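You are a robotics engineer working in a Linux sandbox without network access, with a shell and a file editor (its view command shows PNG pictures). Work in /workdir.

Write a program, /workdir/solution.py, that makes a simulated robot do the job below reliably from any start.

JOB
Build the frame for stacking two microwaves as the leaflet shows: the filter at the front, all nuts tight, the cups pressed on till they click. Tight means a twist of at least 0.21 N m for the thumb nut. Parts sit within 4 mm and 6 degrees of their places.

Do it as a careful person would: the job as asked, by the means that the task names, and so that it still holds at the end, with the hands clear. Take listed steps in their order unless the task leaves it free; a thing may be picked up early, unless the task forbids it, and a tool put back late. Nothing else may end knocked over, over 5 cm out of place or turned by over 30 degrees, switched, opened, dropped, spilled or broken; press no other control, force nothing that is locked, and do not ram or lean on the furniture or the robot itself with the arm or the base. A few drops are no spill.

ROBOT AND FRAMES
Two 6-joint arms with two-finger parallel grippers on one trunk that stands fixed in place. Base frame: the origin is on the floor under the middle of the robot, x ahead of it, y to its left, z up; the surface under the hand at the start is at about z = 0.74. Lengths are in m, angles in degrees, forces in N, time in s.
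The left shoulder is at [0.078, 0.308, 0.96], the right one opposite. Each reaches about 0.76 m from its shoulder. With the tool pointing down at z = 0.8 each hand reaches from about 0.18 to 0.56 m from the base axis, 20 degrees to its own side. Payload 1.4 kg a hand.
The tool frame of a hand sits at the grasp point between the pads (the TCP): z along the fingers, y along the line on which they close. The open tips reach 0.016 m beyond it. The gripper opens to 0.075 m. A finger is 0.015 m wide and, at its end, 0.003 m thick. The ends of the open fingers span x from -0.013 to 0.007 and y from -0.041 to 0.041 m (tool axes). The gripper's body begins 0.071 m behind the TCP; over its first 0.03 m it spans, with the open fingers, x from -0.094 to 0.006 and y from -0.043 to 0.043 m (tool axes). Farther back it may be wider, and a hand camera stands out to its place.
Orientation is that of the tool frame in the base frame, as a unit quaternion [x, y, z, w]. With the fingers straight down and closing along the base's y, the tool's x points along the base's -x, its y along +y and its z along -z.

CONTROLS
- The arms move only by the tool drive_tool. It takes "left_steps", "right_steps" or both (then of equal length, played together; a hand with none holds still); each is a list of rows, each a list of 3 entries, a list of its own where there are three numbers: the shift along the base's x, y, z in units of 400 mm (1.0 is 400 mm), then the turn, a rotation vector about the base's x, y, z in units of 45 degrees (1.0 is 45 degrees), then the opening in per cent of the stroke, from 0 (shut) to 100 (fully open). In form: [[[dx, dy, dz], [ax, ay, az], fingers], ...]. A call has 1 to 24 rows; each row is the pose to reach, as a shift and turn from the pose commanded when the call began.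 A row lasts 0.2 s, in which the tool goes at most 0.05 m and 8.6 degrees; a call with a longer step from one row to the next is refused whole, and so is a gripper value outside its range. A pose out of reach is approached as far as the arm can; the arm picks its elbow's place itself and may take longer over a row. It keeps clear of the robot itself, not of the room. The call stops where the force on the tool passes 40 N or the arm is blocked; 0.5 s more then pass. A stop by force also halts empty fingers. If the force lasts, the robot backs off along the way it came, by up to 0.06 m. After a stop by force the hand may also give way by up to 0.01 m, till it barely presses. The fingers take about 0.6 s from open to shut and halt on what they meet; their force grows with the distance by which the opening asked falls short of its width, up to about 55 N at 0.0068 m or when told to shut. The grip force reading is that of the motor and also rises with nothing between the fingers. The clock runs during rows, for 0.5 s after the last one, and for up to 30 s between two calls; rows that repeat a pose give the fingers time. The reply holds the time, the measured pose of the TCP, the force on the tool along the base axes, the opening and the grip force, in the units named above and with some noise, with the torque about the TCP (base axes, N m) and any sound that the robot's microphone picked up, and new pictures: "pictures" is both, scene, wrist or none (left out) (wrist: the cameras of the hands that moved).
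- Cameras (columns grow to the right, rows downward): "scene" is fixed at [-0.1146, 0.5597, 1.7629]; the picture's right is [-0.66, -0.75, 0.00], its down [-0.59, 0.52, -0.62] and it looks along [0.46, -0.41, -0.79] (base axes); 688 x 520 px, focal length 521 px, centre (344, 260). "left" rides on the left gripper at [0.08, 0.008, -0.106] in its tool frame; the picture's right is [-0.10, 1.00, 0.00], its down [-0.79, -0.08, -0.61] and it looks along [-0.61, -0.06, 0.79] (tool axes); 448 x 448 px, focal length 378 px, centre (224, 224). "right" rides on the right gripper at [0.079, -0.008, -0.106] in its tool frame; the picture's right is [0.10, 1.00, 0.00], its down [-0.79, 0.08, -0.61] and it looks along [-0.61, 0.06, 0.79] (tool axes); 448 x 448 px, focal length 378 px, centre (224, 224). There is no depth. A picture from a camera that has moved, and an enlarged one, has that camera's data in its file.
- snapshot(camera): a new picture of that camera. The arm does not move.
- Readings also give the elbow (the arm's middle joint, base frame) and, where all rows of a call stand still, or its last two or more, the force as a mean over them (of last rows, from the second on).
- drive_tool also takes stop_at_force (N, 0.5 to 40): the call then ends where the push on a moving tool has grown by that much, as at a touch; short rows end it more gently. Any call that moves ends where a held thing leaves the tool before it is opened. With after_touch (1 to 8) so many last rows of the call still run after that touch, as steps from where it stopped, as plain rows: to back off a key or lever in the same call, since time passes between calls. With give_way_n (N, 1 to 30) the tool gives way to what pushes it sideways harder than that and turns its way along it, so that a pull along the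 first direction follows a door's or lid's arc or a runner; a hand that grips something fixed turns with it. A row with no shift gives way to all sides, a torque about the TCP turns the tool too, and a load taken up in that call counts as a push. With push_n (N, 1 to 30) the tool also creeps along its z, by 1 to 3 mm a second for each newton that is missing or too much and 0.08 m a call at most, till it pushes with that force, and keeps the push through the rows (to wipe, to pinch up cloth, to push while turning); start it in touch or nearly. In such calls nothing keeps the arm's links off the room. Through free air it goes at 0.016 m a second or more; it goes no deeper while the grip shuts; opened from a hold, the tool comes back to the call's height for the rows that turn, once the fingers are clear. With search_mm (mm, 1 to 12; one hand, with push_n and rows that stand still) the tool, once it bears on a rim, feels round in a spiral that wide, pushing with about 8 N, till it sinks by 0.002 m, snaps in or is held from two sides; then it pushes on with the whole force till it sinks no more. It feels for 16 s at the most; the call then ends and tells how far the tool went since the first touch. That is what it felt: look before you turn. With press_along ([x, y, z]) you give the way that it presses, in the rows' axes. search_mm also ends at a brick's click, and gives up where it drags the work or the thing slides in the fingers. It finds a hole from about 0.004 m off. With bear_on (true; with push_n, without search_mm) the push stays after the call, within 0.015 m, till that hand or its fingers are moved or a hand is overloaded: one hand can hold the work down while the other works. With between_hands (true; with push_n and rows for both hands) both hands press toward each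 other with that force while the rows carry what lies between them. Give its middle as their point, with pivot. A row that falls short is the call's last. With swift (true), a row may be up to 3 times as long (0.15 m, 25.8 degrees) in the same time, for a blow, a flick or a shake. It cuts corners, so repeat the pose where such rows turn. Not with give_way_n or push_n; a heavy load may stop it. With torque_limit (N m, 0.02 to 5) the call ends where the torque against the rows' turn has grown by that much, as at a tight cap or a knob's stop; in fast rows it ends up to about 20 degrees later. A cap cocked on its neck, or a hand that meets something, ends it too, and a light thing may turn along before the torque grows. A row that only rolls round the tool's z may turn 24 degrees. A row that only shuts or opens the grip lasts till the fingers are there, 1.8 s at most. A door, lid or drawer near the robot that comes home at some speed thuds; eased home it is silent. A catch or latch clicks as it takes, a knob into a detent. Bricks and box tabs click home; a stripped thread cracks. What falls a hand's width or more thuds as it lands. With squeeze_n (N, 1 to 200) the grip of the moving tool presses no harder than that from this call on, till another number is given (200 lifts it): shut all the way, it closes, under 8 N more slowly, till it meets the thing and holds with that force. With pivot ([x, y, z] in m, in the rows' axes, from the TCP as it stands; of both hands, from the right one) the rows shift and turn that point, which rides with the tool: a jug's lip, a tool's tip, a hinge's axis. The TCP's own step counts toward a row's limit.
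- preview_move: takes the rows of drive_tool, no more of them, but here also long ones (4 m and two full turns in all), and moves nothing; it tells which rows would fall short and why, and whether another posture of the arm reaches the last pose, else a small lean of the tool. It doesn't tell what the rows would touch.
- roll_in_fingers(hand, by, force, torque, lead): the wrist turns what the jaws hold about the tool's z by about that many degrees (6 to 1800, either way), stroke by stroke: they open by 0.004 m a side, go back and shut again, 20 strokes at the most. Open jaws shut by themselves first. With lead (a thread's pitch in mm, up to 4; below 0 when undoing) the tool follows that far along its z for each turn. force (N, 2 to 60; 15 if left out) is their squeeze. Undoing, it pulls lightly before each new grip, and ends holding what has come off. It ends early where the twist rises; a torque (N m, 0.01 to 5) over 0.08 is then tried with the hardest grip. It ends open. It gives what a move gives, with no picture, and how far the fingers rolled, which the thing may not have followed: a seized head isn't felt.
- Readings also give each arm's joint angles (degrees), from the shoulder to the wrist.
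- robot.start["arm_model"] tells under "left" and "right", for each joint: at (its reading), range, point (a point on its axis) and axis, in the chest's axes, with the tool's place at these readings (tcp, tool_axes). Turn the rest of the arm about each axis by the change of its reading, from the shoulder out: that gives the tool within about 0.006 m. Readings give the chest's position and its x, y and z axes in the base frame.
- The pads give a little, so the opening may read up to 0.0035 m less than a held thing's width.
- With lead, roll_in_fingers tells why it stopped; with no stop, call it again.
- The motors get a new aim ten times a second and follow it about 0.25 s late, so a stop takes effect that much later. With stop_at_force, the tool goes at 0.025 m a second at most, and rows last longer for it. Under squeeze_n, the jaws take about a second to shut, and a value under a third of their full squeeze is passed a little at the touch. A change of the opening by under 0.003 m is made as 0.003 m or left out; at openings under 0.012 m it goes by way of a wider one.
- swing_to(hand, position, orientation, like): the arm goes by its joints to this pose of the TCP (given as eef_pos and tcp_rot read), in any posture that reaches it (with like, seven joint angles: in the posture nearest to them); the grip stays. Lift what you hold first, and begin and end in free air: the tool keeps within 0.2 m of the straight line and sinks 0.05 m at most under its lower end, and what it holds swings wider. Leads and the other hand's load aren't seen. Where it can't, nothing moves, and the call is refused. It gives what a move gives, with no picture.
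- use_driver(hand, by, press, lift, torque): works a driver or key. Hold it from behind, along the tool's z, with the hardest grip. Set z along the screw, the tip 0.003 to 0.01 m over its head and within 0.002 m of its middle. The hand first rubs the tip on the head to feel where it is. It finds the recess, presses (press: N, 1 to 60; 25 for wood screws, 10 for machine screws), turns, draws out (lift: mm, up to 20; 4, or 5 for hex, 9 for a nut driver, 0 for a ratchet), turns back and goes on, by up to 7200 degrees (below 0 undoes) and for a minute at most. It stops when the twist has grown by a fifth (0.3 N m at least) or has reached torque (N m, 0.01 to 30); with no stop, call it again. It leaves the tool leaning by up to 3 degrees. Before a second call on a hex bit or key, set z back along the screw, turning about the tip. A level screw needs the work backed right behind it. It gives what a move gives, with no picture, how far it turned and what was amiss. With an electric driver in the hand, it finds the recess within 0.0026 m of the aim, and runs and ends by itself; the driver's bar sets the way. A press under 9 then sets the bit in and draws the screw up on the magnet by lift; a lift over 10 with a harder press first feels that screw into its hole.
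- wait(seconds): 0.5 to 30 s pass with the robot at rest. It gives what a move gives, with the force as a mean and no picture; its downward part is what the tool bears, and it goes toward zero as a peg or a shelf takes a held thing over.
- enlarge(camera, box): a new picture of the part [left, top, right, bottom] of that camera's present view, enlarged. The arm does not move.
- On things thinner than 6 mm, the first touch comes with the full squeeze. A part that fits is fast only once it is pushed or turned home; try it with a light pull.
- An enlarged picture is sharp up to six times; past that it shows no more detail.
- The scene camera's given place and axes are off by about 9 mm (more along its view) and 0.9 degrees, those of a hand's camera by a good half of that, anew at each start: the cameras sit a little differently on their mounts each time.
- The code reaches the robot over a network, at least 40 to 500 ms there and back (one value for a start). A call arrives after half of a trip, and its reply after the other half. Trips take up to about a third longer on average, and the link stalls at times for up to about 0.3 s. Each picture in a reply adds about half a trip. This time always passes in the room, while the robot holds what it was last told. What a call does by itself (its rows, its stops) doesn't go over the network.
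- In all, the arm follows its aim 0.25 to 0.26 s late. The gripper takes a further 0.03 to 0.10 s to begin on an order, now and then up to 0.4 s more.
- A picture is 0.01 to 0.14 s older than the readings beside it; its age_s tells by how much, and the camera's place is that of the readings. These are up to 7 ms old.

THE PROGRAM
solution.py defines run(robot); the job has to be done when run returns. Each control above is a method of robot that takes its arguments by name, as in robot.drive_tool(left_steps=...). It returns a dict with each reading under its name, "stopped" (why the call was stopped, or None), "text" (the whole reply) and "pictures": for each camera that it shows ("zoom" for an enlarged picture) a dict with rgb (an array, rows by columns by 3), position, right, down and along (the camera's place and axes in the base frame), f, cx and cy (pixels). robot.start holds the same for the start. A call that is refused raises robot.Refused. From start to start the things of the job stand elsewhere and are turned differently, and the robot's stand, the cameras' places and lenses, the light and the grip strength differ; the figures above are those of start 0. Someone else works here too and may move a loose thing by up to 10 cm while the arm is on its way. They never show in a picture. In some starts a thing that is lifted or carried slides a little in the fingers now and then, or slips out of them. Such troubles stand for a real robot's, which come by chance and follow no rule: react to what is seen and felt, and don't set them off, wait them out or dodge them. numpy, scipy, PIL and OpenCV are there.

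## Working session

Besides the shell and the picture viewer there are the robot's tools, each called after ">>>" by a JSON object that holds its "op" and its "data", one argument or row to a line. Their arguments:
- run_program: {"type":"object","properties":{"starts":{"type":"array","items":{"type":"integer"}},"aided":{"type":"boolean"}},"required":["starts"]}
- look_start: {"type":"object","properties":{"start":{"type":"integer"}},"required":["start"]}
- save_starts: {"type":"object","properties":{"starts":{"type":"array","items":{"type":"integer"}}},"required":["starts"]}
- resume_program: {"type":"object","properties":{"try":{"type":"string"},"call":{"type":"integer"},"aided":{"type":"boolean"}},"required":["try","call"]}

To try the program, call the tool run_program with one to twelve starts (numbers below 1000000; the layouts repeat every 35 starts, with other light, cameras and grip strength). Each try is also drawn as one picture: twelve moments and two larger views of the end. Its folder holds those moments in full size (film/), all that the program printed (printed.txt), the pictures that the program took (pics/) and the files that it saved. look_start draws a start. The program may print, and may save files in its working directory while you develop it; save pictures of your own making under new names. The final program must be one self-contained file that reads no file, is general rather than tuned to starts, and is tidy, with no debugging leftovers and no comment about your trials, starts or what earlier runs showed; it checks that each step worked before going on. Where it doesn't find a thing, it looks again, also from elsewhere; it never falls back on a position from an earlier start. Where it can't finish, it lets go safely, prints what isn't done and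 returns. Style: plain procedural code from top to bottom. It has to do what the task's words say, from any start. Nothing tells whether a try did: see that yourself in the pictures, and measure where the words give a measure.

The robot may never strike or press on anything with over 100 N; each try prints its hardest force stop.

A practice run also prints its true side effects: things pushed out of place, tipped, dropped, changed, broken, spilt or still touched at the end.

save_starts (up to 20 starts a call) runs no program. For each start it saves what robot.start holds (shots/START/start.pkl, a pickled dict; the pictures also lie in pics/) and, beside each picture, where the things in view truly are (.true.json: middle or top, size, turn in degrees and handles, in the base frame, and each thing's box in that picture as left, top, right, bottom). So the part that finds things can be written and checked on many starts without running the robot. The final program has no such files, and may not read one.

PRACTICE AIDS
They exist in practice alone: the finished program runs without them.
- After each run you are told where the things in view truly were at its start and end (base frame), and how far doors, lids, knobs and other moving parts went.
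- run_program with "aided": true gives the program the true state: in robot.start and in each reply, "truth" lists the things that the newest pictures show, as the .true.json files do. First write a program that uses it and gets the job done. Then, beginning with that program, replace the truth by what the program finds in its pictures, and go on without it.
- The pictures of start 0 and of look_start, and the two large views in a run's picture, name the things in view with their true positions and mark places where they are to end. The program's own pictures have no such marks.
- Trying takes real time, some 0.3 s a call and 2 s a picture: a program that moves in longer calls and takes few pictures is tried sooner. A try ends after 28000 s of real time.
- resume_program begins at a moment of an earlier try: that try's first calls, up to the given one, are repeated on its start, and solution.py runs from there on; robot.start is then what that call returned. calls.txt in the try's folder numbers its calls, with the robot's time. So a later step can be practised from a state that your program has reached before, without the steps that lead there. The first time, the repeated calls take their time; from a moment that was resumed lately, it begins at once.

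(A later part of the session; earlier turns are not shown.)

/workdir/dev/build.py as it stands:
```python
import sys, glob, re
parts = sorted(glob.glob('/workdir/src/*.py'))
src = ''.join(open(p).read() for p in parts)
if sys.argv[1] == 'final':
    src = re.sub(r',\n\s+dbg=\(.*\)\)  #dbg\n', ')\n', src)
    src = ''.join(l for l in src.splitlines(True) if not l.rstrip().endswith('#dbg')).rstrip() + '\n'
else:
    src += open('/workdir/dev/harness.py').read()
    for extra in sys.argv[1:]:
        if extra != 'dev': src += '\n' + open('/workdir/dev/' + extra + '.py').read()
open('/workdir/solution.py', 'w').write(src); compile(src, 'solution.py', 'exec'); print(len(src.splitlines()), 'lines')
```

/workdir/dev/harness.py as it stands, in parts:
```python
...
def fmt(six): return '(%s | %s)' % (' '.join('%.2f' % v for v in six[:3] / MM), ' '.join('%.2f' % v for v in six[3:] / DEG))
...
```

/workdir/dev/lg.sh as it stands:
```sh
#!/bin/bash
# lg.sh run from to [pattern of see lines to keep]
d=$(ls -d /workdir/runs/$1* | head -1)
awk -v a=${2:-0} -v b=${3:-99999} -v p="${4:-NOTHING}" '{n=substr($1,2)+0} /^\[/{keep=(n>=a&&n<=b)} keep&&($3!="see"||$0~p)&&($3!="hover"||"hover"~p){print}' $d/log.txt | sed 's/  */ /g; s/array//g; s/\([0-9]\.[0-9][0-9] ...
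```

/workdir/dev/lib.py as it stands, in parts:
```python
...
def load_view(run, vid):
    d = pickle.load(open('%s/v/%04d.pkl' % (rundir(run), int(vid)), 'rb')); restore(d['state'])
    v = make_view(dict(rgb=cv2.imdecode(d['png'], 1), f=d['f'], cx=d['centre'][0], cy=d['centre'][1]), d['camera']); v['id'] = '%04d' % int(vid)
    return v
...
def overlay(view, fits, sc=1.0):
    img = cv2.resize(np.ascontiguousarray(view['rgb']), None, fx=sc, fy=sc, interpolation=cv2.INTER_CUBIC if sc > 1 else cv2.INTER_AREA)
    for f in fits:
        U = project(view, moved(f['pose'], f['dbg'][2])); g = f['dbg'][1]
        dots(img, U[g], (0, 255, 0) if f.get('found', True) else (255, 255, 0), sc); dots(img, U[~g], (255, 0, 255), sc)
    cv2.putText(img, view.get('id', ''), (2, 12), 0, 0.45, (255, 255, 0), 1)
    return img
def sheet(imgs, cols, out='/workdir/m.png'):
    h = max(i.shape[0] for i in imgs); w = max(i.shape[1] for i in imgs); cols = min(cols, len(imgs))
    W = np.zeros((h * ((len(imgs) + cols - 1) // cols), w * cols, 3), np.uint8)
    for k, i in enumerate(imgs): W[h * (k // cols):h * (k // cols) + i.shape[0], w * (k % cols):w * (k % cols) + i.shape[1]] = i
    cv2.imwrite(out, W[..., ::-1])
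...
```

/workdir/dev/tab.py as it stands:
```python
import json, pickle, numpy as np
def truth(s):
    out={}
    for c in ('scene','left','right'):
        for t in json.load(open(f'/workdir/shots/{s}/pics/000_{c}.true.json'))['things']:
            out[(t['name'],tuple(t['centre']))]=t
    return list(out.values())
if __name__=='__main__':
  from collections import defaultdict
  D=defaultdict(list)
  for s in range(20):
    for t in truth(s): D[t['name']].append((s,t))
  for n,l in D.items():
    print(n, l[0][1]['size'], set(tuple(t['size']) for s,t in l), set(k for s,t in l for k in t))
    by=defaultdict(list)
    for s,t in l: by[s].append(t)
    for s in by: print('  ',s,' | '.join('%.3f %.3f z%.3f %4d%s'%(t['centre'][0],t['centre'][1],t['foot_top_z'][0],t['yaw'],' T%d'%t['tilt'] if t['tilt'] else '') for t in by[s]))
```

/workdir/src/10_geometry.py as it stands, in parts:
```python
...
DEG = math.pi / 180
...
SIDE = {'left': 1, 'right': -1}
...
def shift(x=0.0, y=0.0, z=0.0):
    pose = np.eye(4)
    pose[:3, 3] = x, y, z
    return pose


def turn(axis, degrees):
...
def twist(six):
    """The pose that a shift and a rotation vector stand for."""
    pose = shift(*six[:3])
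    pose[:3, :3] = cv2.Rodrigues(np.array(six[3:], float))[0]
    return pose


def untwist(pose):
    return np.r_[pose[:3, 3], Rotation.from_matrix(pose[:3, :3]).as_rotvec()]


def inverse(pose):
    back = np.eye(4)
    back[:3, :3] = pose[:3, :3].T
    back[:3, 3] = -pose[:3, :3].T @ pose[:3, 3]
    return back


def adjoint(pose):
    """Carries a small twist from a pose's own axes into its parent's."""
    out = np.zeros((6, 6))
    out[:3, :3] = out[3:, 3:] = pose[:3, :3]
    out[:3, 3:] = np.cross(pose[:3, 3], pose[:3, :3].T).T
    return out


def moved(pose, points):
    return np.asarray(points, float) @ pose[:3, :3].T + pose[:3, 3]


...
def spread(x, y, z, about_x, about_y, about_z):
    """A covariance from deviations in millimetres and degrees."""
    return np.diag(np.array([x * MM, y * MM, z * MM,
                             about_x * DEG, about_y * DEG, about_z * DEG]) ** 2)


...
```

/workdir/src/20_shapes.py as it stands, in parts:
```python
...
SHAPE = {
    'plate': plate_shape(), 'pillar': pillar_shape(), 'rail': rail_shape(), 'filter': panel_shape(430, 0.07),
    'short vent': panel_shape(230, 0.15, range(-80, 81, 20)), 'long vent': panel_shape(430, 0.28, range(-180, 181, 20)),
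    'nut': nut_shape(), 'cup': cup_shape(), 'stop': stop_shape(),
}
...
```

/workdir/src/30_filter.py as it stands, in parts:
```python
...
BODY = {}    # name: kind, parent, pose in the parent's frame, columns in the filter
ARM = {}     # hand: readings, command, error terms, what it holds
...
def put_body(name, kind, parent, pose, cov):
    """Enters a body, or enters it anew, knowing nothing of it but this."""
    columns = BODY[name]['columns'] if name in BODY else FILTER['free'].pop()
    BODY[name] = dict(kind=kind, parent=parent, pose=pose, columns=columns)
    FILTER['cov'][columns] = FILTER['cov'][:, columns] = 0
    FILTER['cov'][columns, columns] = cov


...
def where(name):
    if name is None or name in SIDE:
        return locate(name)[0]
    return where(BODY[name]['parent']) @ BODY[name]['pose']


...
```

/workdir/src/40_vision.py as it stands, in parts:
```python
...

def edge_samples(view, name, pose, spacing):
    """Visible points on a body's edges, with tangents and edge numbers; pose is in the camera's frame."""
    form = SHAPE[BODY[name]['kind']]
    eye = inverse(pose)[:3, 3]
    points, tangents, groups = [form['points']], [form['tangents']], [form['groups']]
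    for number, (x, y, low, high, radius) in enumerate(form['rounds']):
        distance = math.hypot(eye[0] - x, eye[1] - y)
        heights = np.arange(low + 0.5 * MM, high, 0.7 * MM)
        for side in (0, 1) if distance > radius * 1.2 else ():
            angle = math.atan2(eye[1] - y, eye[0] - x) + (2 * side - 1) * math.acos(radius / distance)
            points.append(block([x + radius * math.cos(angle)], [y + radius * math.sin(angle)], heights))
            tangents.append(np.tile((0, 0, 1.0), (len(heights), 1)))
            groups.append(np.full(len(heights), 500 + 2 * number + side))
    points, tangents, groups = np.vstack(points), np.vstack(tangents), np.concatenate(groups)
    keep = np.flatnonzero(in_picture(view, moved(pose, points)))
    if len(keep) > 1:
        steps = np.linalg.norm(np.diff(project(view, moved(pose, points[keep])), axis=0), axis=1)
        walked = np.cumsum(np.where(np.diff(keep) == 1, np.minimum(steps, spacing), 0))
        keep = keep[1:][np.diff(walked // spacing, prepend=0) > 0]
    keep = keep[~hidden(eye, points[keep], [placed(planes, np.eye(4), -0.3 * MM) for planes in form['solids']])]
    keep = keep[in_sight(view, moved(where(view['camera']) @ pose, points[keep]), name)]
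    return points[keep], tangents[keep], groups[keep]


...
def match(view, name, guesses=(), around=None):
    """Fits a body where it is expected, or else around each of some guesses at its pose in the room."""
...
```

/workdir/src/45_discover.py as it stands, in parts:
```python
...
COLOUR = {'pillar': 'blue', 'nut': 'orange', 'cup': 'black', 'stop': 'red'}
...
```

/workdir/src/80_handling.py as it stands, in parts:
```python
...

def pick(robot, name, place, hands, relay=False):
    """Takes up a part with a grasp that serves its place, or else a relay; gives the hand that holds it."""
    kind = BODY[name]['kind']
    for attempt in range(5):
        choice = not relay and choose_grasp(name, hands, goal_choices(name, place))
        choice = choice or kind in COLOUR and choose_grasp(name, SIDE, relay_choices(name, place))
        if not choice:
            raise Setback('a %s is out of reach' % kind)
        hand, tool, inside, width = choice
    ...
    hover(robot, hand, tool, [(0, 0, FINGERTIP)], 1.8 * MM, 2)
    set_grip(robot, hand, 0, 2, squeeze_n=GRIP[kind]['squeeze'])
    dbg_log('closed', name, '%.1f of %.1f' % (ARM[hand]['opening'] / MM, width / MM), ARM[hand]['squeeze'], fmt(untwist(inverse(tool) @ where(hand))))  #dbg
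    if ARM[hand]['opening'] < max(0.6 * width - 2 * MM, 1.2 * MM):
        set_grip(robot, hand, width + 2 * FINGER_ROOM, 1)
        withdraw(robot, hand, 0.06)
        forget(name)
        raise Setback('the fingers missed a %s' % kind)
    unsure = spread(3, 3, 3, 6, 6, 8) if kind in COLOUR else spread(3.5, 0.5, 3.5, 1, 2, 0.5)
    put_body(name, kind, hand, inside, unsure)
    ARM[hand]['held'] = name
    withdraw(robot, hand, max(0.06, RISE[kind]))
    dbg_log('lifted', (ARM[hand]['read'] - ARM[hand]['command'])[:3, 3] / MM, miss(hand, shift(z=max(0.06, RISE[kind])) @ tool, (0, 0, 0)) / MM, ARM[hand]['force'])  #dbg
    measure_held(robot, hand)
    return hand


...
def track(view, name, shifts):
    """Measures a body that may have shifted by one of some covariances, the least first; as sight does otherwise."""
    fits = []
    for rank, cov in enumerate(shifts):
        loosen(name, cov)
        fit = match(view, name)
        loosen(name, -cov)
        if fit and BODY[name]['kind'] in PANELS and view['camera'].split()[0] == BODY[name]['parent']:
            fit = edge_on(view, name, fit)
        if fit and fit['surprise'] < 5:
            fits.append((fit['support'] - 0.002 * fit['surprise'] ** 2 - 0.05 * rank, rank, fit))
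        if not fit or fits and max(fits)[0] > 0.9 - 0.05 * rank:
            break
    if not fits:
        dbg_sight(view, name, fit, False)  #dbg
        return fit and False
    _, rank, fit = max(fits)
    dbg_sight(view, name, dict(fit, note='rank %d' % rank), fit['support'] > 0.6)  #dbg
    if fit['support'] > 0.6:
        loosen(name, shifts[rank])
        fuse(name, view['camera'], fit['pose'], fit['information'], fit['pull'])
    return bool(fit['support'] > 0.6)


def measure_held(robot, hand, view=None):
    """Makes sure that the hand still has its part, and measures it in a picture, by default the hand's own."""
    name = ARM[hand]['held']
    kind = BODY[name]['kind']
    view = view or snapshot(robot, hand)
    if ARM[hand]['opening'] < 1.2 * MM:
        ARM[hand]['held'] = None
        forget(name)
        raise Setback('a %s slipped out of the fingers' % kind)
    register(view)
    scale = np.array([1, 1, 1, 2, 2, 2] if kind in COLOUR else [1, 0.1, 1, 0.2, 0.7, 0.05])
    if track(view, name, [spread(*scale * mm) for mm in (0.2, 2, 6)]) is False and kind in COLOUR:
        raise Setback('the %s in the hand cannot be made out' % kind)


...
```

```bash
cd /workdir; python3 - <<'EOF'
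p='src/40_vision.py'; s=open(p).read()
s=s.replace('''    form = SHAPE[BODY[name]['kind']]
    eye = inverse(pose)[:3, 3]
    points, tangents, groups = [form['points']]''','''    form, squash = SHAPE[BODY[name]['kind']], squashing(name)
    pose = pose @ squash
    eye = np.linalg.inv(pose)[:3, 3]
    points, tangents, groups = [form['points']]''')
s=s.replace('''    return points[keep], tangents[keep], groups[keep]
''','''    return moved(squash, points[keep]), moved(squash, tangents[keep]), groups[keep]
''')
s=s.replace('''def edge_samples(''','''def squashing(name):
    """How the fingers deform a body: a held cup goes oval."""
    body = BODY[name]
    if body['kind'] != 'cup' or body['parent'] not in SIDE:
        return np.eye(4)
    narrow = ARM[body['parent']]['opening'] / 0.04
    axes = turn(2, math.atan2(-body['pose'][1, 0], body['pose'][1, 1]) / DEG)
    return axes @ np.diag([1 + 0.5 * (1 - narrow), narrow, 1, 1]) @ axes.T


def edge_samples(''')
open(p,'w').write(s)
EOF
cat > dev/t20.py <<'EOF'
exec(open('/workdir/dev/lib.py').read())
ims=[]
for run in ('029','030'):
    v=load_view(run,797); n='cup 3'; b=BODY[n]; o=ARM['left']['opening']/0.04; print(run,o)
    axes = turn(2, math.atan2(-b['pose'][1, 0], b['pose'][1, 1]) / DEG); best=(0,)
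    for sy in (-0.03,0,0.03,0.06):
        row=[]
        for k in (0,0.25,0.5,0.75,1.0):
            squashing=lambda name: axes@np.diag([1+k*(1-o),o+sy,1,1])@axes.T
            f=match(v,n); row.append('%.2f/%.1f'%(f['support'],f['surprise']))
            if f['support']-0.002*f['surprise']**2>best[0]: best=(f['support']-0.002*f['surprise']**2,f,sy,k)
        print(sy,row)
    print(best[2:],fmt(untwist(inverse(inverse(where(v['camera']))@where(n))@best[1]['pose'])))
    v['rgb']=(255*(v['rgb']/255.)**0.5).astype(np.uint8); ims.append(overlay(v,[best[1]],2.5)[330:830,350:800])
sheet(ims,2)
EOF
python3 dev/t20.py
```

```text
029 0.69
-0.03 ['0.54/2.4', '0.50/2.0', '0.50/2.0', '0.50/2.3', '0.44/2.5']
0 ['0.75/1.4', '0.58/1.9', '0.58/2.6', '0.49/2.9', '0.61/2.5']
0.03 ['0.69/1.4', '0.74/2.0', '0.66/2.6', '0.51/2.7', '0.54/2.3']
0.06 ['0.59/1.7', '0.73/2.3', '0.61/2.4', '0.59/2.8', '0.46/2.9']
(0, 0) (-2.45 0.26 3.31 | 0.42 -0.26 -1.55)
030 0.8325
-0.03 ['0.63/2.5', '0.58/2.4', '0.57/2.6', '0.55/2.7', '0.57/2.6']
0 ['0.57/1.7', '0.64/2.0', '0.63/2.1', '0.61/2.3', '0.56/2.6']
0.03 ['0.75/1.6', '0.80/1.7', '0.62/2.1', '0.59/2.3', '0.63/2.7']
0.06 ['0.65/1.7', '0.72/1.9', '0.79/2.3', '0.72/2.7', '0.61/2.8']
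(0.03, 0.25) (-0.37 -4.43 2.25 | 1.06 0.12 -1.31)
```

View /workdir/m.png

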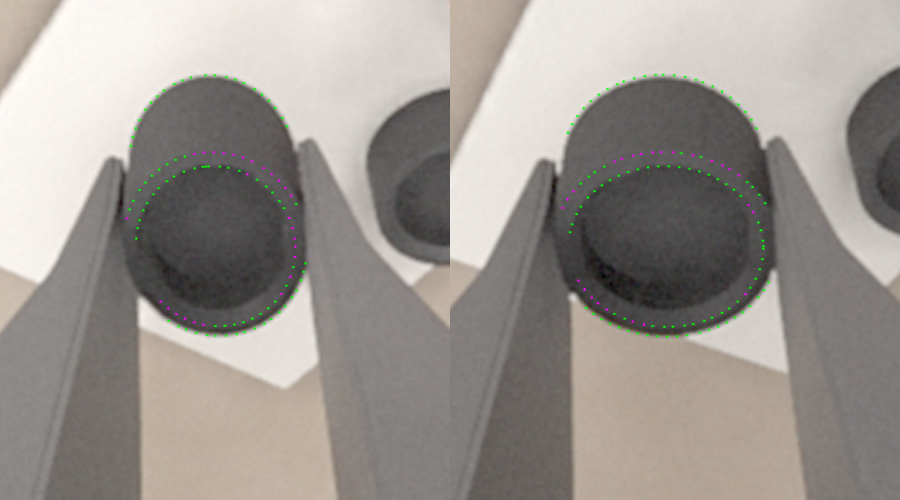

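```bash
cd /workdir; python3 - <<'EOF'
p='src/40_vision.py'; s=open(p).read()
s=s.replace("narrow = ARM[body['parent']]['opening'] / 0.04","narrow = min(1.0, ARM[body['parent']]['opening'] / 0.039)").replace("1 + 0.5 * (1 - narrow)","1 + 0.2 * (1 - narrow)")
open(p,'w').write(s)
p='src/80_handling.py'; s=open(p).read()
s=s.replace('''    unsure = spread(3, 3, 3, 6, 6, 8) if kind in COLOUR else spread(3.5, 0.5, 3.5, 1, 2, 0.5)
    put_body(name, kind, hand, inside, unsure)
''','''    inside = twist(untwist(inverse(where(hand)) @ tool) * (1, 0, 1, 0, 1, 0)) @ inside
    unsure = spread(1.5, 1, 1.2, 3, 3, 5) if kind in COLOUR else spread(3, 0.5, 3, 1, 2, 0.5)
    put_body(name, kind, hand, inside, in_tool_axes(inside, unsure))
''')
s=s.replace('''def pick(robot''','''def in_tool_axes(inside, cov):
    """A held part's covariance in its own axes from one in the tool's axes, about the point between the fingertips."""
    carry = adjoint(inverse(inside) @ shift(z=0.008))
    return carry @ cov @ carry.T


def pick(robot''')
s=s.replace("[spread(*scale * mm) for mm in (0.2, 2, 6)]","[in_tool_axes(BODY[name]['pose'], spread(*scale * mm)) for mm in (0.2, 2, 6)]")
s=s.replace("np.array([1, 1, 1, 2, 2, 2] if kind in COLOUR","np.array([1, 0.3, 1, 1, 3, 1] if kind in COLOUR")
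s=s.replace("fit['support'] > 0.6)  #dbg","fit['support'] > 0.5)  #dbg").replace("    if fit['support'] > 0.6:\n        loosen","    if fit['support'] > 0.5:\n        loosen").replace("return bool(fit['support'] > 0.6)","return bool(fit['support'] > 0.5)")
open(p,'w').write(s)
EOF
python3 dev/build.py e17
```

```text
2100 lines
```

>>> {"op": "resume_program", "data": {
  "try": "029_start0",
  "call": 786
}}

```text
start 0: the program ran to its end; ended at 1457 s after 92 calls; force stops 0; side effects: none; picture: runs/031_start0/film.png
truly, at the start (base frame, m): stacking plate middle [0.495, 0.01, 0.781], turned -89.0 degrees; air filter middle [0.263, 0.022, 0.772], turned -94.0 degrees; short vent panel middle [0.488, 0.4, 0.772], turned 0.0 degrees; top rail middle [0.497, 0.325, 0.768], turned -90.0 degrees; rear stop middle [0.444, 0.512, 0.772], turned -13.0 degrees; corner pillar middle [0.485, 0.642, 0.765], turned 26.0 degrees; corner pillar middle [0.642, 0.497, 0.765], turned -77.0 degrees; long vent panel middle [0.706, -0.015, 0.772], turned -93.0 degrees; short vent panel middle [0.506, -0.382, 0.772], turned -2.0 degrees; top rail middle [0.518, -0.307, 0.768], turned -92.0 degrees; rear stop middle [0.259, -0.616, 0.764], turned -58.0 degrees; corner pillar middle [0.284, -0.382, 0.765], turned 95.0 degrees; corner pillar middle [0.461, -0.655, 0.765], turned 165.0 degrees; thumb nut middle [0.318, 0.565, 0.755], turned -48.0 degrees; foot cup middle [0.502, 0.556, 0.757], turned -90.0 degrees; thumb nut middle [0.394, 0.549, 0.755], turned 10.0 degrees
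truly, at the end (base frame, m): stacking plate middle [0.495, 0.01, 0.781], turned -89.0 degrees; air filter middle [0.365, 0.007, 0.768], turned -89.0 degrees; top rail middle [0.503, 0.24, 0.802], turned -88.0 degrees; rear stop middle [0.444, 0.512, 0.772], turned -13.0 degrees; corner pillar middle [0.359, 0.237, 0.769], turned 1.0 degrees; corner pillar middle [0.62, 0.244, 0.769], turned -88.0 degrees; long vent panel middle [0.626, 0.014, 0.768], turned -89.0 degrees; short vent panel middle [0.502, -0.22, 0.768], turned 1.0 degrees; top rail middle [0.513, -0.219, 0.802], turned -89.0 degrees; rear stop middle [0.259, -0.616, 0.764], turned -58.0 degrees; corner pillar middle [0.631, -0.216, 0.769], turned -178.0 degrees; corner pillar middle [0.371, -0.223, 0.769], turned -180.0 degrees; thumb nut middle [0.318, 0.565, 0.755], turned -48.0 degrees; foot cup middle [0.67, 0.245, 0.814], turned -124.0 degrees; thumb nut middle [0.292, -0.533, 0.755], turned -89.0 degrees; foot cup middle [0.464, -0.447, 0.757], turned 10.0 degrees
```

```bash
cd /workdir; dev/lg.sh 031 0 9999 "cup.*rank" | cut -c1-175
```

```text
[786 1309s] RESUMED /workdir/runs/029_start0/ck/0786_tight.pkl 1309.0 1309.0
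[786 1309s] grasp cup 3 24 0.7 ('left', 'steep 8', 39, ([-0., -0., 13.]), ([-24., 58., 66., 49., 93., 18.]))
[791 1315s] grasp cup 3 24 0.6 ('left', 'steep 7', 40, ([ 0., 0., 13.]), ([-24., 59., 65., 50., 91., 7.]))
[794 1319s] grasp cup 3 24 0.6 ('left', 'steep 7', 39, ([ 0., -0., 13.]), ([-24., 59., 65., 50., 91., 7.]))
[797 1326s] closed cup 3 33.4 of 38.6 3.7 (2.02 -0.18 1.82 | -0.05 0.06 -0.23)
[798 1328s] lifted [-3.33 -1.79 -9.81] [-2.29 -1.92 -4.12] [ 0.3 0.3 -0.3]
[800 1329s] see 0800 left cup 3 OK sup 0.78 n 129 sur 0.8 (-0.41 -0.34 -0.23 | 1.48 -0.25 1.50) rank 0
[803 1334s] see 0803 left cup 3 OK sup 0.82 n 130 sur 1.6 (-0.05 -0.06 -0.13 | -0.02 0.11 0.90) rank 0
[807 1338s] see 0807 left cup 3 OK sup 0.86 n 130 sur 1.3 (-0.04 -0.03 -0.02 | -0.06 0.07 0.55) rank 0
[807 1338s] at [[-0.3, -0.2, 17.6]] [ 0.5 -0.2 0.4]
[810 1345s] CHECKPOINT cupover real 35
[811 1346s] at [[-0.7, 0.2, 5.7]] [-0.3 -0.5 1. ]
[812 1349s] at [[0.9, -0.2, 2.4]] [-0.1 0.5 -0.7]
[813 1350s] at [[0.6, -0.3, 0.9]] [ 0.3 -0.8 1.3]
[814 1352s] at [[0.9, -0.6, -0.3]] [-0.7 -0.2 3.3]
[816 1353s] see 0816 left cup 3 OK sup 0.87 n 142 sur 1.8 (0.11 0.22 0.29 | -1.07 0.35 0.03) rank 0
[816 1353s] at [[1.2, -0.4, 0.1]] [-0.4 0. 3.4]
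[821 1359s] see 0821 left cup 3 OK sup 0.92 n 153 sur 0.7 (0.01 0.05 0.07 | 0.02 0.00 0.75) rank 0
[821 1359s] left at [[ 0.57 -0.44 0.37 ]] 2.74
[827 1375s] tip [ 0.4 0.1 -0.2] [-1.1 0. 0.7]
[828 1377s] tip [ 0.1 0.6 -3.1] [ 1. -0.4 1.3]
[829 1379s] tip [-0.5 0.6 -7.4] [-0.7 -0.4 1.7]
[830 1381s] tip [-0.4 0.8 -7.9] [-0.4 0.2 5.7]
[831 1382s] press 3 [-0.5 0.6 -7.6] [-1.5 -0.3 4.3] [ 4. -1. 4.]
[832 1383s] press 6 [-0.5 0.9 -7.8] [0.6 0.4 5.4] [ 7. -3. 7.]
[833 1385s] press 9 [-1. 0.9 -8.4] [-0.5 0.6 9.3] [11. -4. 10.]
[834 1386s] press 12 [-1.2 0.6 -8.9] [ 0.7 -0.4 10.2] [15. -5. 13.]
[835 1387s] press 16 [-1.4 0.5 -9.5] [ 0.7 0.6 13.9] [20. -7. 18.]
[836 1389s] REPLY drive_tool None ['heard: snap']
[836 1389s] press 20 [ -1.1 1.2 -10.4] [-0.7 0.9 17.5] [26. -8. 21.]
[837 1390s] press 24 [ -1.3 1.1 -10.8] [-0.3 -0.5 22.3] [30. -9. 26.]
[838 1391s] press 28 [ -3.8 1.5 -12.3] [ 1.4 1.5 24.5] [ 33. -12. 29.]
[843 1397s] see 0843 left cup 3 OK sup 0.90 n 156 sur 0.1 (-0.01 -0.02 -0.03 | -0.01 0.02 0.01) rank 0
[843 1397s] SEATED? cup 3 True [[0.6, -0.4, -0.5]] 3.28
[843 1397s] grasp cup 4 24 1.9 ('left', 'steep 30', 39, ([-0., 0., 14.]), ([-32., 46., 93., 12., 86., -9.]))
[846 1402s] grasp cup 4 24 1.8 ('left', 'steep 30', 39, ([-0., 0., 14.]), ([-32., 46., 94., 12., 87., -7.]))
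[849 1409s] closed cup 4 33.8 of 38.6 3.7 (2.27 -0.36 0.74 | -0.05 0.16 0.41)
[850 1411s] lifted [ -4.41 -1.15 -10.31] [-1.62 -2.30 -3.54] [ 0.2 0. -1.9]
[852 1412s] see 0852 left cup 4 OK sup 0.67 n 115 sur 0.9 (-0.20 0.35 0.77 | -0.81 0.73 -2.61) rank 0
[855 1416s] see 0855 left cup 4 OK sup 0.62 n 115 sur 1.5 (0.25 0.12 0.09 | 0.10 0.08 -0.93) rank 0
[859 1421s] see 0859 left cup 4 OK sup 0.62 n 128 sur 1.1 (0.19 0.06 -0.08 | -0.06 0.09 0.28) rank 0
[859 1421s] at [[-2.0, 0.7, 13.0]] [ 6.1 0.6 -0.2]
[866 1439s] CHECKPOINT cupover real 147
[867 1441s] at [[1.1, -0.1, 9.6]] [ 3.4 -0.2 -0.8]
[868 1443s] at [[1.8, -0.1, 5.4]] [ 3.4 0.2 -0.4]
[869 1445s] at [[2.6, 0.3, 3.4]] [ 3.8 -0.6 0. ]
[870 1447s] at [[2.6, -0.3, 1.1]] [ 5.5 -0.6 0.2]
[872 1448s] see 0872 left cup 4 OK sup 0.57 n 129 sur 0.8 (0.16 0.08 0.08 | -0.04 0.15 0.29) rank 0
[872 1448s] at [[1.4, -0.2, 0.5]] [ 5.5 -1. 0.1]
[877 1453s] see 0877 left cup 4 OK sup 0.85 n 155 sur 1.6 (-2.15 -2.35 -3.47 | 1.12 -1.04 -0.07) rank 1
[877 1453s] left at [[6.85 0.60 1.55 ]] 2.11
[878 1457s] Traceback (most recent call last):
 File "solution.py", line 2090, in run
 glide(robot, hand, shift(z=0.00) @ goal, 0.00); hover(robot, hand, shift(z=0.00) @ goal, [tip], 1 * MM)
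 ~~~~~^^^^^^^^^^^^^^^^^^^^^^^^^^^^^^^^^^^^^^^^^^^
 File "solution.py", line 1178, in glide
 return send(robot, {hand: commands(hand, line(hand, goal, step), 1.0)}, hold, **options)
 ~~~~^^^^^^^^^^^^^^^^^^
 File "solution.py", line 1173, in line
 raise Setback('a pose is out of reach')
<run_path>.Setback: a pose is out of reach
```

```bash
cd /workdir && ls src dev runs | head -100 && wc -l src/*
```

```text
dev:
base0.py
base1.py
build.py
cal.py
cal0.py
cal1.py
cal2.py
cal3.py
calls.py
dims.py
e1.py
e10.py
e11.py
e12.py
e13.py
e14.py
e15.py
e16.py
e17.py
e2.py
e3.py
e4.py
e5.py
e6.py
e7.py
e8.py
e9.py
harness.py
kin.py
lg.sh
lib.py
mont.py
rect0.py
resume.txt
show.py
t10.py
t11.py
t12.py
t13.py
t14.py
t15.py
t16.py
t17.py
t18.py
t19.py
t2.py
t20.py
t3.py
t4.py
t5.py
t6.py
t7.py
t8.py
t9.py
t_cal.py
tab.py
vis0.py

runs:
002_start1
003_start0
004_start0
005_start0
006_start0
006_start1
007_start0
008_start0
009_start0
010_start1
011_start0
012_start0
012_start2
012_start3
013_start1
014_start1
015_start1
016_start0
016_start1
016_start11
016_start15
016_start16
016_start19
016_start3
016_start5
016_start6
016_start8
017_start0
017_start5
018_start0
019_start0
020_start0
021_start0
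022_start0
022_start15
022_start2
022_start3
022_start4
022_start7
023_start0
  158 src/10_geometry.py
  188 src/20_shapes.py
  188 src/30_filter.py
  250 src/40_vision.py
  185 src/45_discover.py
  282 src/50_motion.py
  136 src/60_survey.py
  113 src/70_grasps.py
  207 src/80_handling.py
  212 src/85_fitting.py
   90 src/87_nuts.py
 2009 total
```

```bash
cd /workdir && cat src/10_geometry.py src/20_shapes.py
```

```text
"""Builds the stacking frame for two microwaves with two soft arms.

One Kalman filter holds the errors of both arms and cameras and the pose of
every part. Edge models of the parts, fitted to the pictures, feed it.
Lengths are in metres, joint angles in degrees, poses are 4 x 4 matrices.
"""
import math

import cv2
import numpy as np
from scipy.ndimage import gaussian_filter1d
from scipy.spatial import ConvexHull
from scipy.spatial.transform import Rotation

MM = 0.001
DEG = math.pi / 180
TABLE = 0.74
SIDE = {'left': 1, 'right': -1}
OTHER = {'left': 'right', 'right': 'left'}
RANDOM = np.random.default_rng(1)


# ---------------------------------------------------------------- poses

def shift(x=0.0, y=0.0, z=0.0):
    pose = np.eye(4)
    pose[:3, 3] = x, y, z
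    return pose


def turn(axis, degrees):
    i, j = (axis + 1) % 3, (axis + 2) % 3
    pose = np.eye(4)
    pose[i, i] = pose[j, j] = math.cos(degrees * DEG)
    pose[j, i] = math.sin(degrees * DEG)
    pose[i, j] = -pose[j, i]
    return pose


def twist(six):
    """The pose that a shift and a rotation vector stand for."""
    pose = shift(*six[:3])
    pose[:3, :3] = cv2.Rodrigues(np.array(six[3:], float))[0]
    return pose


def untwist(pose):
    return np.r_[pose[:3, 3], Rotation.from_matrix(pose[:3, :3]).as_rotvec()]


def inverse(pose):
    back = np.eye(4)
    back[:3, :3] = pose[:3, :3].T
    back[:3, 3] = -pose[:3, :3].T @ pose[:3, 3]
    return back


def adjoint(pose):
    """Carries a small twist from a pose's own axes into its parent's."""
    out = np.zeros((6, 6))
    out[:3, :3] = out[3:, 3:] = pose[:3, :3]
    out[:3, 3:] = np.cross(pose[:3, 3], pose[:3, :3].T).T
    return out


def moved(pose, points):
    return np.asarray(points, float) @ pose[:3, :3].T + pose[:3, 3]


def between(a, b, share):
    step = untwist(inverse(a) @ b)
    return a @ twist(step * share)


def angle_between(a, b):
    cosine = (np.sum(a[:3, :3] * b[:3, :3]) - 1) / 2
    return math.acos(min(1.0, max(-1.0, cosine))) / DEG


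def spread(x, y, z, about_x, about_y, about_z):
    """A covariance from deviations in millimetres and degrees."""
    return np.diag(np.array([x * MM, y * MM, z * MM,
                             about_x * DEG, about_y * DEG, about_z * DEG]) ** 2)


DOWN = turn(1, 180)


def pointing(yaw=0.0, tilt=0.0, side=0.0):
    """The tool turned by yaw, its fingers tilted forward and sideways from straight down."""
    return turn(2, yaw) @ turn(0, side) @ turn(1, -tilt) @ DOWN


# ---------------------------------------------------------------- arm kinematics

LOW = np.array([-148.0, -88, 19, -88, 2, -118])
HIGH = np.array([173.0, 118, 175, 88, 178, 118])
JOINT_AXIS = (2, 1, 1, 1, 0, 2)
FLANGE = shift(-0.044, 0, -0.1663) @ DOWN


def arm_frames(hand, q):
    """The frame behind each of the six joints, then the tool's."""
    s = SIDE[hand]
    frames = [shift(0.06, 0.3 * s, 0.96) @ turn(2, -s * q[0])]
    frames.append(frames[-1] @ shift(0.02) @ turn(1, q[1]))
    frames.append(frames[-1] @ shift(z=0.264) @ turn(1, q[2] - 90))
    frames.append(frames[-1] @ shift(0.245, 0, 0.06) @ turn(1, q[3] - 90))
    frames.append(frames[-1] @ shift(z=-0.074) @ turn(0, s * (q[4] - 90)))
    frames.append(frames[-1] @ turn(2, s * q[5]))
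    frames.append(frames[-1] @ FLANGE)
    return np.array(frames)


def joint_twists(hand, frames):
    """One column for each joint: the twist about the origin for a radian of it."""
    s = SIDE[hand]
    axes = frames[range(6), :3, JOINT_AXIS] * np.array([-s, 1, 1, 1, s, s])[:, None]
    return np.c_[np.cross(frames[:6, :3, 3], axes), axes].T


def arm_joints(hand, tool):
    """The joint angles for a tool pose, or None out of reach."""
    s = SIDE[hand]
    wrist = tool[:3, 3] - 0.044 * tool[:3, 0] - 0.1663 * tool[:3, 2] - [0.06, 0.3 * s, 0.96]
    swing = math.atan2(wrist[1], wrist[0]) / DEG
    local = turn(2, -swing) @ tool
    pitch = math.atan2(local[0, 2], -local[2, 2])
    side = math.asin(min(1.0, max(-1.0, local[1, 2]))) / DEG
    out = math.hypot(wrist[0], wrist[1]) - 0.02 - 0.074 * math.sin(pitch)
    up = wrist[2] + 0.074 * math.cos(pitch)
    upper, fore = 0.264, math.hypot(0.245, 0.06)
    cosine = (out ** 2 + up ** 2 - upper ** 2 - fore ** 2) / (2 * upper * fore)
    if abs(cosine) > 1:
        return None
    bend = math.acos(cosine)
    shoulder = math.atan2(out, up) - math.atan2(fore * math.sin(bend), upper + fore * cosine)
    elbow = bend + math.atan2(0.06, 0.245)
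    rest = turn(0, -side) @ turn(1, pitch / DEG) @ local @ DOWN
    return np.array([-s * swing, shoulder / DEG, elbow / DEG, 180 - (pitch + shoulder + elbow) / DEG,
                     90 + s * side, s * math.atan2(rest[1, 0], rest[0, 0]) / DEG])


def weight_torques(hand, q, load=None):
    """What the arm's weight, and a load (mass, place in the tool frame), do to each joint."""
    frames = arm_frames(hand, q)
    at = frames[:, :3, 3]
    masses = [(1, 1.3, (at[1] + at[2]) / 2), (2, 0.9, (at[2] + at[3]) / 2),
              (3, 0.45, (at[3] + at[4]) / 2), (4, 0.35, at[4]),
              (5, 0.8, moved(frames[6], (-0.044, 0, -0.1)))]
    if load:
        masses.append((5, load[0], moved(frames[6], load[1])))
    wrenches = np.zeros((6, 6))
    for last, mass, place in masses:
        wrenches[:last + 1] += 9.81 * mass * np.array([0, 0, -1, -place[1], place[0], 0])
    return np.sum(wrenches * joint_twists(hand, frames).T, axis=1)


# ---------------------------------------------------------------- shapes, in millimetres

def block(x, y, z):
    return np.array([(a, b, c) for a in x for b in y for c in z], float)


def ring(x, y, z, radius, count=48):
    angles = np.linspace(0, 2 * math.pi, count + 1)
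    return np.c_[x + radius * np.cos(angles), y + radius * np.sin(angles), np.full(count + 1, z)]


def drum(x, y, z, radius):
    return np.vstack([ring(x, y, end, radius, 12)[:-1] for end in z])


def outline(corners):
    return [np.array([a, b], float) for a, b in zip(corners, list(corners[1:]) + [corners[0]])]


def rectangle(x, y, z):
    return outline([(x[0], y[0], z), (x[1], y[0], z), (x[1], y[1], z), (x[0], y[1], z)])


def uprights(corners, z):
    return [np.array([(x, y, z[0]), (x, y, z[1])], float) for x, y in corners]


def block_edges(x, y, z):
    return rectangle(x, y, z[0]) + rectangle(x, y, z[1]) + uprights([(a, b) for a in x for b in y], z)


def hull_planes(points):
    """Rows (normal, offset) that are negative inside the points' hull, in metres."""
    return np.unique(np.round(ConvexHull(np.asarray(points) * MM).equations, 6), axis=0)


def filling(corners, step):
    """Balls (x, y, z, radius) that roughly fill the box round some corners, in metres."""
    low, high = corners.min(axis=0), corners.max(axis=0)
    radius = min((high - low).min() / 2, step / 2)
    axes = [np.linspace(a + radius, b - radius, int(math.ceil((b - a - 2 * radius) / step)) + 1)
            for a, b in zip(low, high)]
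    return np.array([(*centre, radius) for centre in block(*axes)]) * MM


def shape(solids, edges=(), rounds=(), mass=0.0):
    """Convex solids for hiding and touching, sampled edges, and upright cylinders for their outlines."""
    points, tangents, groups = [np.zeros((0, 3))], [np.zeros((0, 3))], []
    for group, line in enumerate(edges):
        for a, b in zip(line[:-1], line[1:]):
            length = np.linalg.norm(b - a)
            count = int(math.ceil(length / (0.7 if length < 60 else 1.5)))
            points.append(a + (b - a) * (np.arange(count)[:, None] + 0.5) / count)
            tangents.append(np.tile((b - a) / length, (count, 1)))
            groups += [group] * count
    corners = np.vstack(solids)
    return dict(points=np.vstack(points) * MM, tangents=np.vstack(tangents), groups=np.array(groups, int),
                rounds=np.array(rounds, float) * MM, solids=[hull_planes(solid) for solid in solids],
                corners=corners * MM, size=np.ptp(corners, axis=0).max() * MM, mass=mass,
                balls=np.vstack([filling(solid, 12) for solid in solids]))


STUDS = [(x, y) for x in (-130, 130) for y in (-230, 230)]


def plate_shape():
    solids = [block((-160, 160), (-260, 260), (0, 3))]
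    edges = rectangle((-159.7, 159.7), (-259.7, 259.7), 2.7) + rectangle((-110, -70), (-70, 70), 3.4)
    for x, y in STUDS:
        boss = (x - 9.5, x + 9.5), (y - 9.5, y + 9.5), (3, 11)
        solids += [block(*boss), drum(x, y, (3, 83), 4)]
        edges += [ring(x, y, 82.7, 3.45, 16)]
    return shape(solids, edges, [(x, y, 14, 81, 3.9) for x, y in STUDS])


def pillar_shape():
    edges = []
    for quarter in range(4):
        face = []
        for z in (-25, 25):
            face += [np.array(pair, float) for pair in (
                [(20, -20, z), (20, -3.3, z)], [(20, 3.3, z), (20, 20, z)], [(10.55, -10.55, z), (10.55, 10.55, z)])]
        face += uprights([(20, 20)], (-25, 25)) + uprights([(20, -2.25), (20, 2.25)], (-21, 21))
        edges += [moved(turn(2, 90 * quarter), line) for line in face]
    return shape([block((-20, 20), (-20, 20), (-25, 25))], edges, mass=0.05)


def panel_shape(length, mass, slots=()):
    sides = (-length / 2, length / 2), (-1.5, 1.5), (-24, 24)
    edges = block_edges(*sides)
    for x in slots:
        for y in sides[1]:
            edges += outline([(x - 4, y, -14.75), (x + 4, y, -14.75), (x + 4, y, 14.75), (x - 4, y, 14.75)])
    return shape([block(*sides)], edges, mass=mass)


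def rail_shape():
    sides = (-205, 232.5), (-22.5, 22.5), (-5, 5)
    edges = block_edges(*sides) + rectangle((213.25, 220.25), (-10.75, 10.75), 5)
    edges += [ring(x, 0, 5, 4.95, 24) for x in (-130, 130)] + [ring(x, 0, 12, 4.0, 24) for x in (-180, 180)]
    return shape([block(*sides)] + [drum(x, 0, (5, 12), 4.5) for x in (-180, 180)], edges, mass=0.45)


def nut_shape():
    edges = [ring(0, 0, 7.25, 14), ring(0, 0, 7.25, 4.35), ring(0, 0, -2.75, 14.2), ring(0, 0, -7.25, 8),
             ring(0, 0, -7.25, 4.35)]
    return shape([drum(0, 0, (-2.75, 7.25), 14.3), drum(0, 0, (-7.25, -2.75), 8)], edges,
                 [(0, 0, -2.5, 7, 14.4)], mass=0.02)


def cup_shape():
    edges = [ring(0, 0, -9, 20), ring(0, 0, 9, 20), ring(0, 0, 9, 17.45)]
    return shape([drum(0, 0, (-9, 9), 20)], edges, [(0, 0, -9, 9, 20)], mass=0.02)


def stop_shape():
    body, tongue = ((-7, 7), (-18, 18), (-15.5, 24.5)), ((-2.75, 2.75), (-9.5, 9.5), (-24.5, -15.5))
    rounded = (-6.6, 6.6), (-17.6, 17.6), (-15.1, 24.1)
    return shape([block(*rounded), block(*tongue)], block_edges(*rounded) + block_edges(*tongue), mass=0.02)


SHAPE = {
    'plate': plate_shape(), 'pillar': pillar_shape(), 'rail': rail_shape(), 'filter': panel_shape(430, 0.07),
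    'short vent': panel_shape(230, 0.15, range(-80, 81, 20)), 'long vent': panel_shape(430, 0.28, range(-180, 181, 20)),
    'nut': nut_shape(), 'cup': cup_shape(), 'stop': stop_shape(),
}

# A finger's cross-sections in the tool frame: z, x from, x to, thickness.
FINGER = np.array([(16, -7, 5, 3), (0, -20, 5, 6), (-22, -40, 4, 11), (-38, -60, 3, 19), (-57, -97, 2, 27)], float)
FINGER_SOLIDS = {s: [hull_planes(np.vstack([block((a, b), (0, s * thick), (z,)) for z, a, b, thick in FINGER[i:i + 2]]))
                     for i in range(len(FINGER) - 1)] for s in (1, -1)}
TOOL_BLOCKS = [block((-97, 2), (-46, 46), (-85, -57)), block((-75, -13), (-31, 31), (-200, -85)),
               block((-142, -75), (-31, 31), (-215, -140)), block((70, 101), (-20, 20), (-135, -106)),
               block((-15, 75), (-16, 16), (-160, -128))]
LINK_BLOCKS = {1: block((-40, 40), (-45, 45), (-35, 300)), 2: block((-35, 280), (-42, 42), (-30, 98)),
               3: block((-35, 35), (-35, 35), (-100, 30))}
ROBOT_BLOCKS = [block((-400, 158), (-440, 440), (845, 895)), block((-60, 60), (-80, 80), (895, 1400))] + [
    block((10, 110), (y - 50, y + 50), (895, 1000)) for y in (-300, 300)]


def finger_balls():
    balls = []
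    for z in (14.5, 10, 5, 0, -6, -13, -21, -30, -40, -50):
        a, b, thick = (np.interp(-z, -FINGER[:, 0], FINGER[:, i]) for i in (1, 2, 3))
        for x in np.linspace(a + thick / 2, b - thick / 2, int((b - a) / max(thick, 5)) + 1):
            balls.append((x, thick / 2, z, thick / 2))
    return np.array(balls) * MM


FINGER_BALLS = finger_balls()
TOOL_BALLS = np.vstack([filling(corners, 26) for corners in TOOL_BLOCKS]) + (0, 0, 0, 0.004)
LINK_BALLS = {link: filling(corners, 80) for link, corners in LINK_BLOCKS.items()}
TOOL_SOLIDS = [hull_planes(corners) for corners in TOOL_BLOCKS]
LINK_SOLIDS = {link: hull_planes(corners) for link, corners in LINK_BLOCKS.items()}
ROBOT_SOLIDS = [hull_planes(corners) for corners in ROBOT_BLOCKS]
TABLE_SOLID = hull_planes(block((100, 1200), (-1000, 1000), (600, 740)))
LEAFLET_SOLID = hull_planes(np.vstack([block((290, 500), (-330, 330), (0,)), block((400, 500), (-330, 330), (320,))]))


def placed(planes, pose, grow=0.0):
    planes = planes @ inverse(pose)
    planes[:, 3] -= grow
    return planes


def arm_solids(hand, grow=0.0):
    frames = true_frames(hand, true_joints(hand))
    solids = [placed(planes, frames[link], grow) for link, planes in LINK_SOLIDS.items()]
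    solids += [placed(planes, frames[6], grow) for planes in TOOL_SOLIDS]
    for s, pieces in FINGER_SOLIDS.items():
        solids += [placed(planes, frames[6] @ shift(y=s * ARM[hand]['opening'] / 2), grow) for planes in pieces]
    return solids


def body_solids(name, grow=0.0):
    pose = where(name)
    return [placed(planes, pose, grow) for planes in SHAPE[BODY[name]['kind']]['solids']]


def things():
    return [name for name, body in BODY.items() if body['kind']]


def bundle(solids):
    """All planes in one array, with the row at which each solid begins."""
    return np.vstack(solids), np.cumsum([0] + [len(planes) for planes in solids[:-1]])
```

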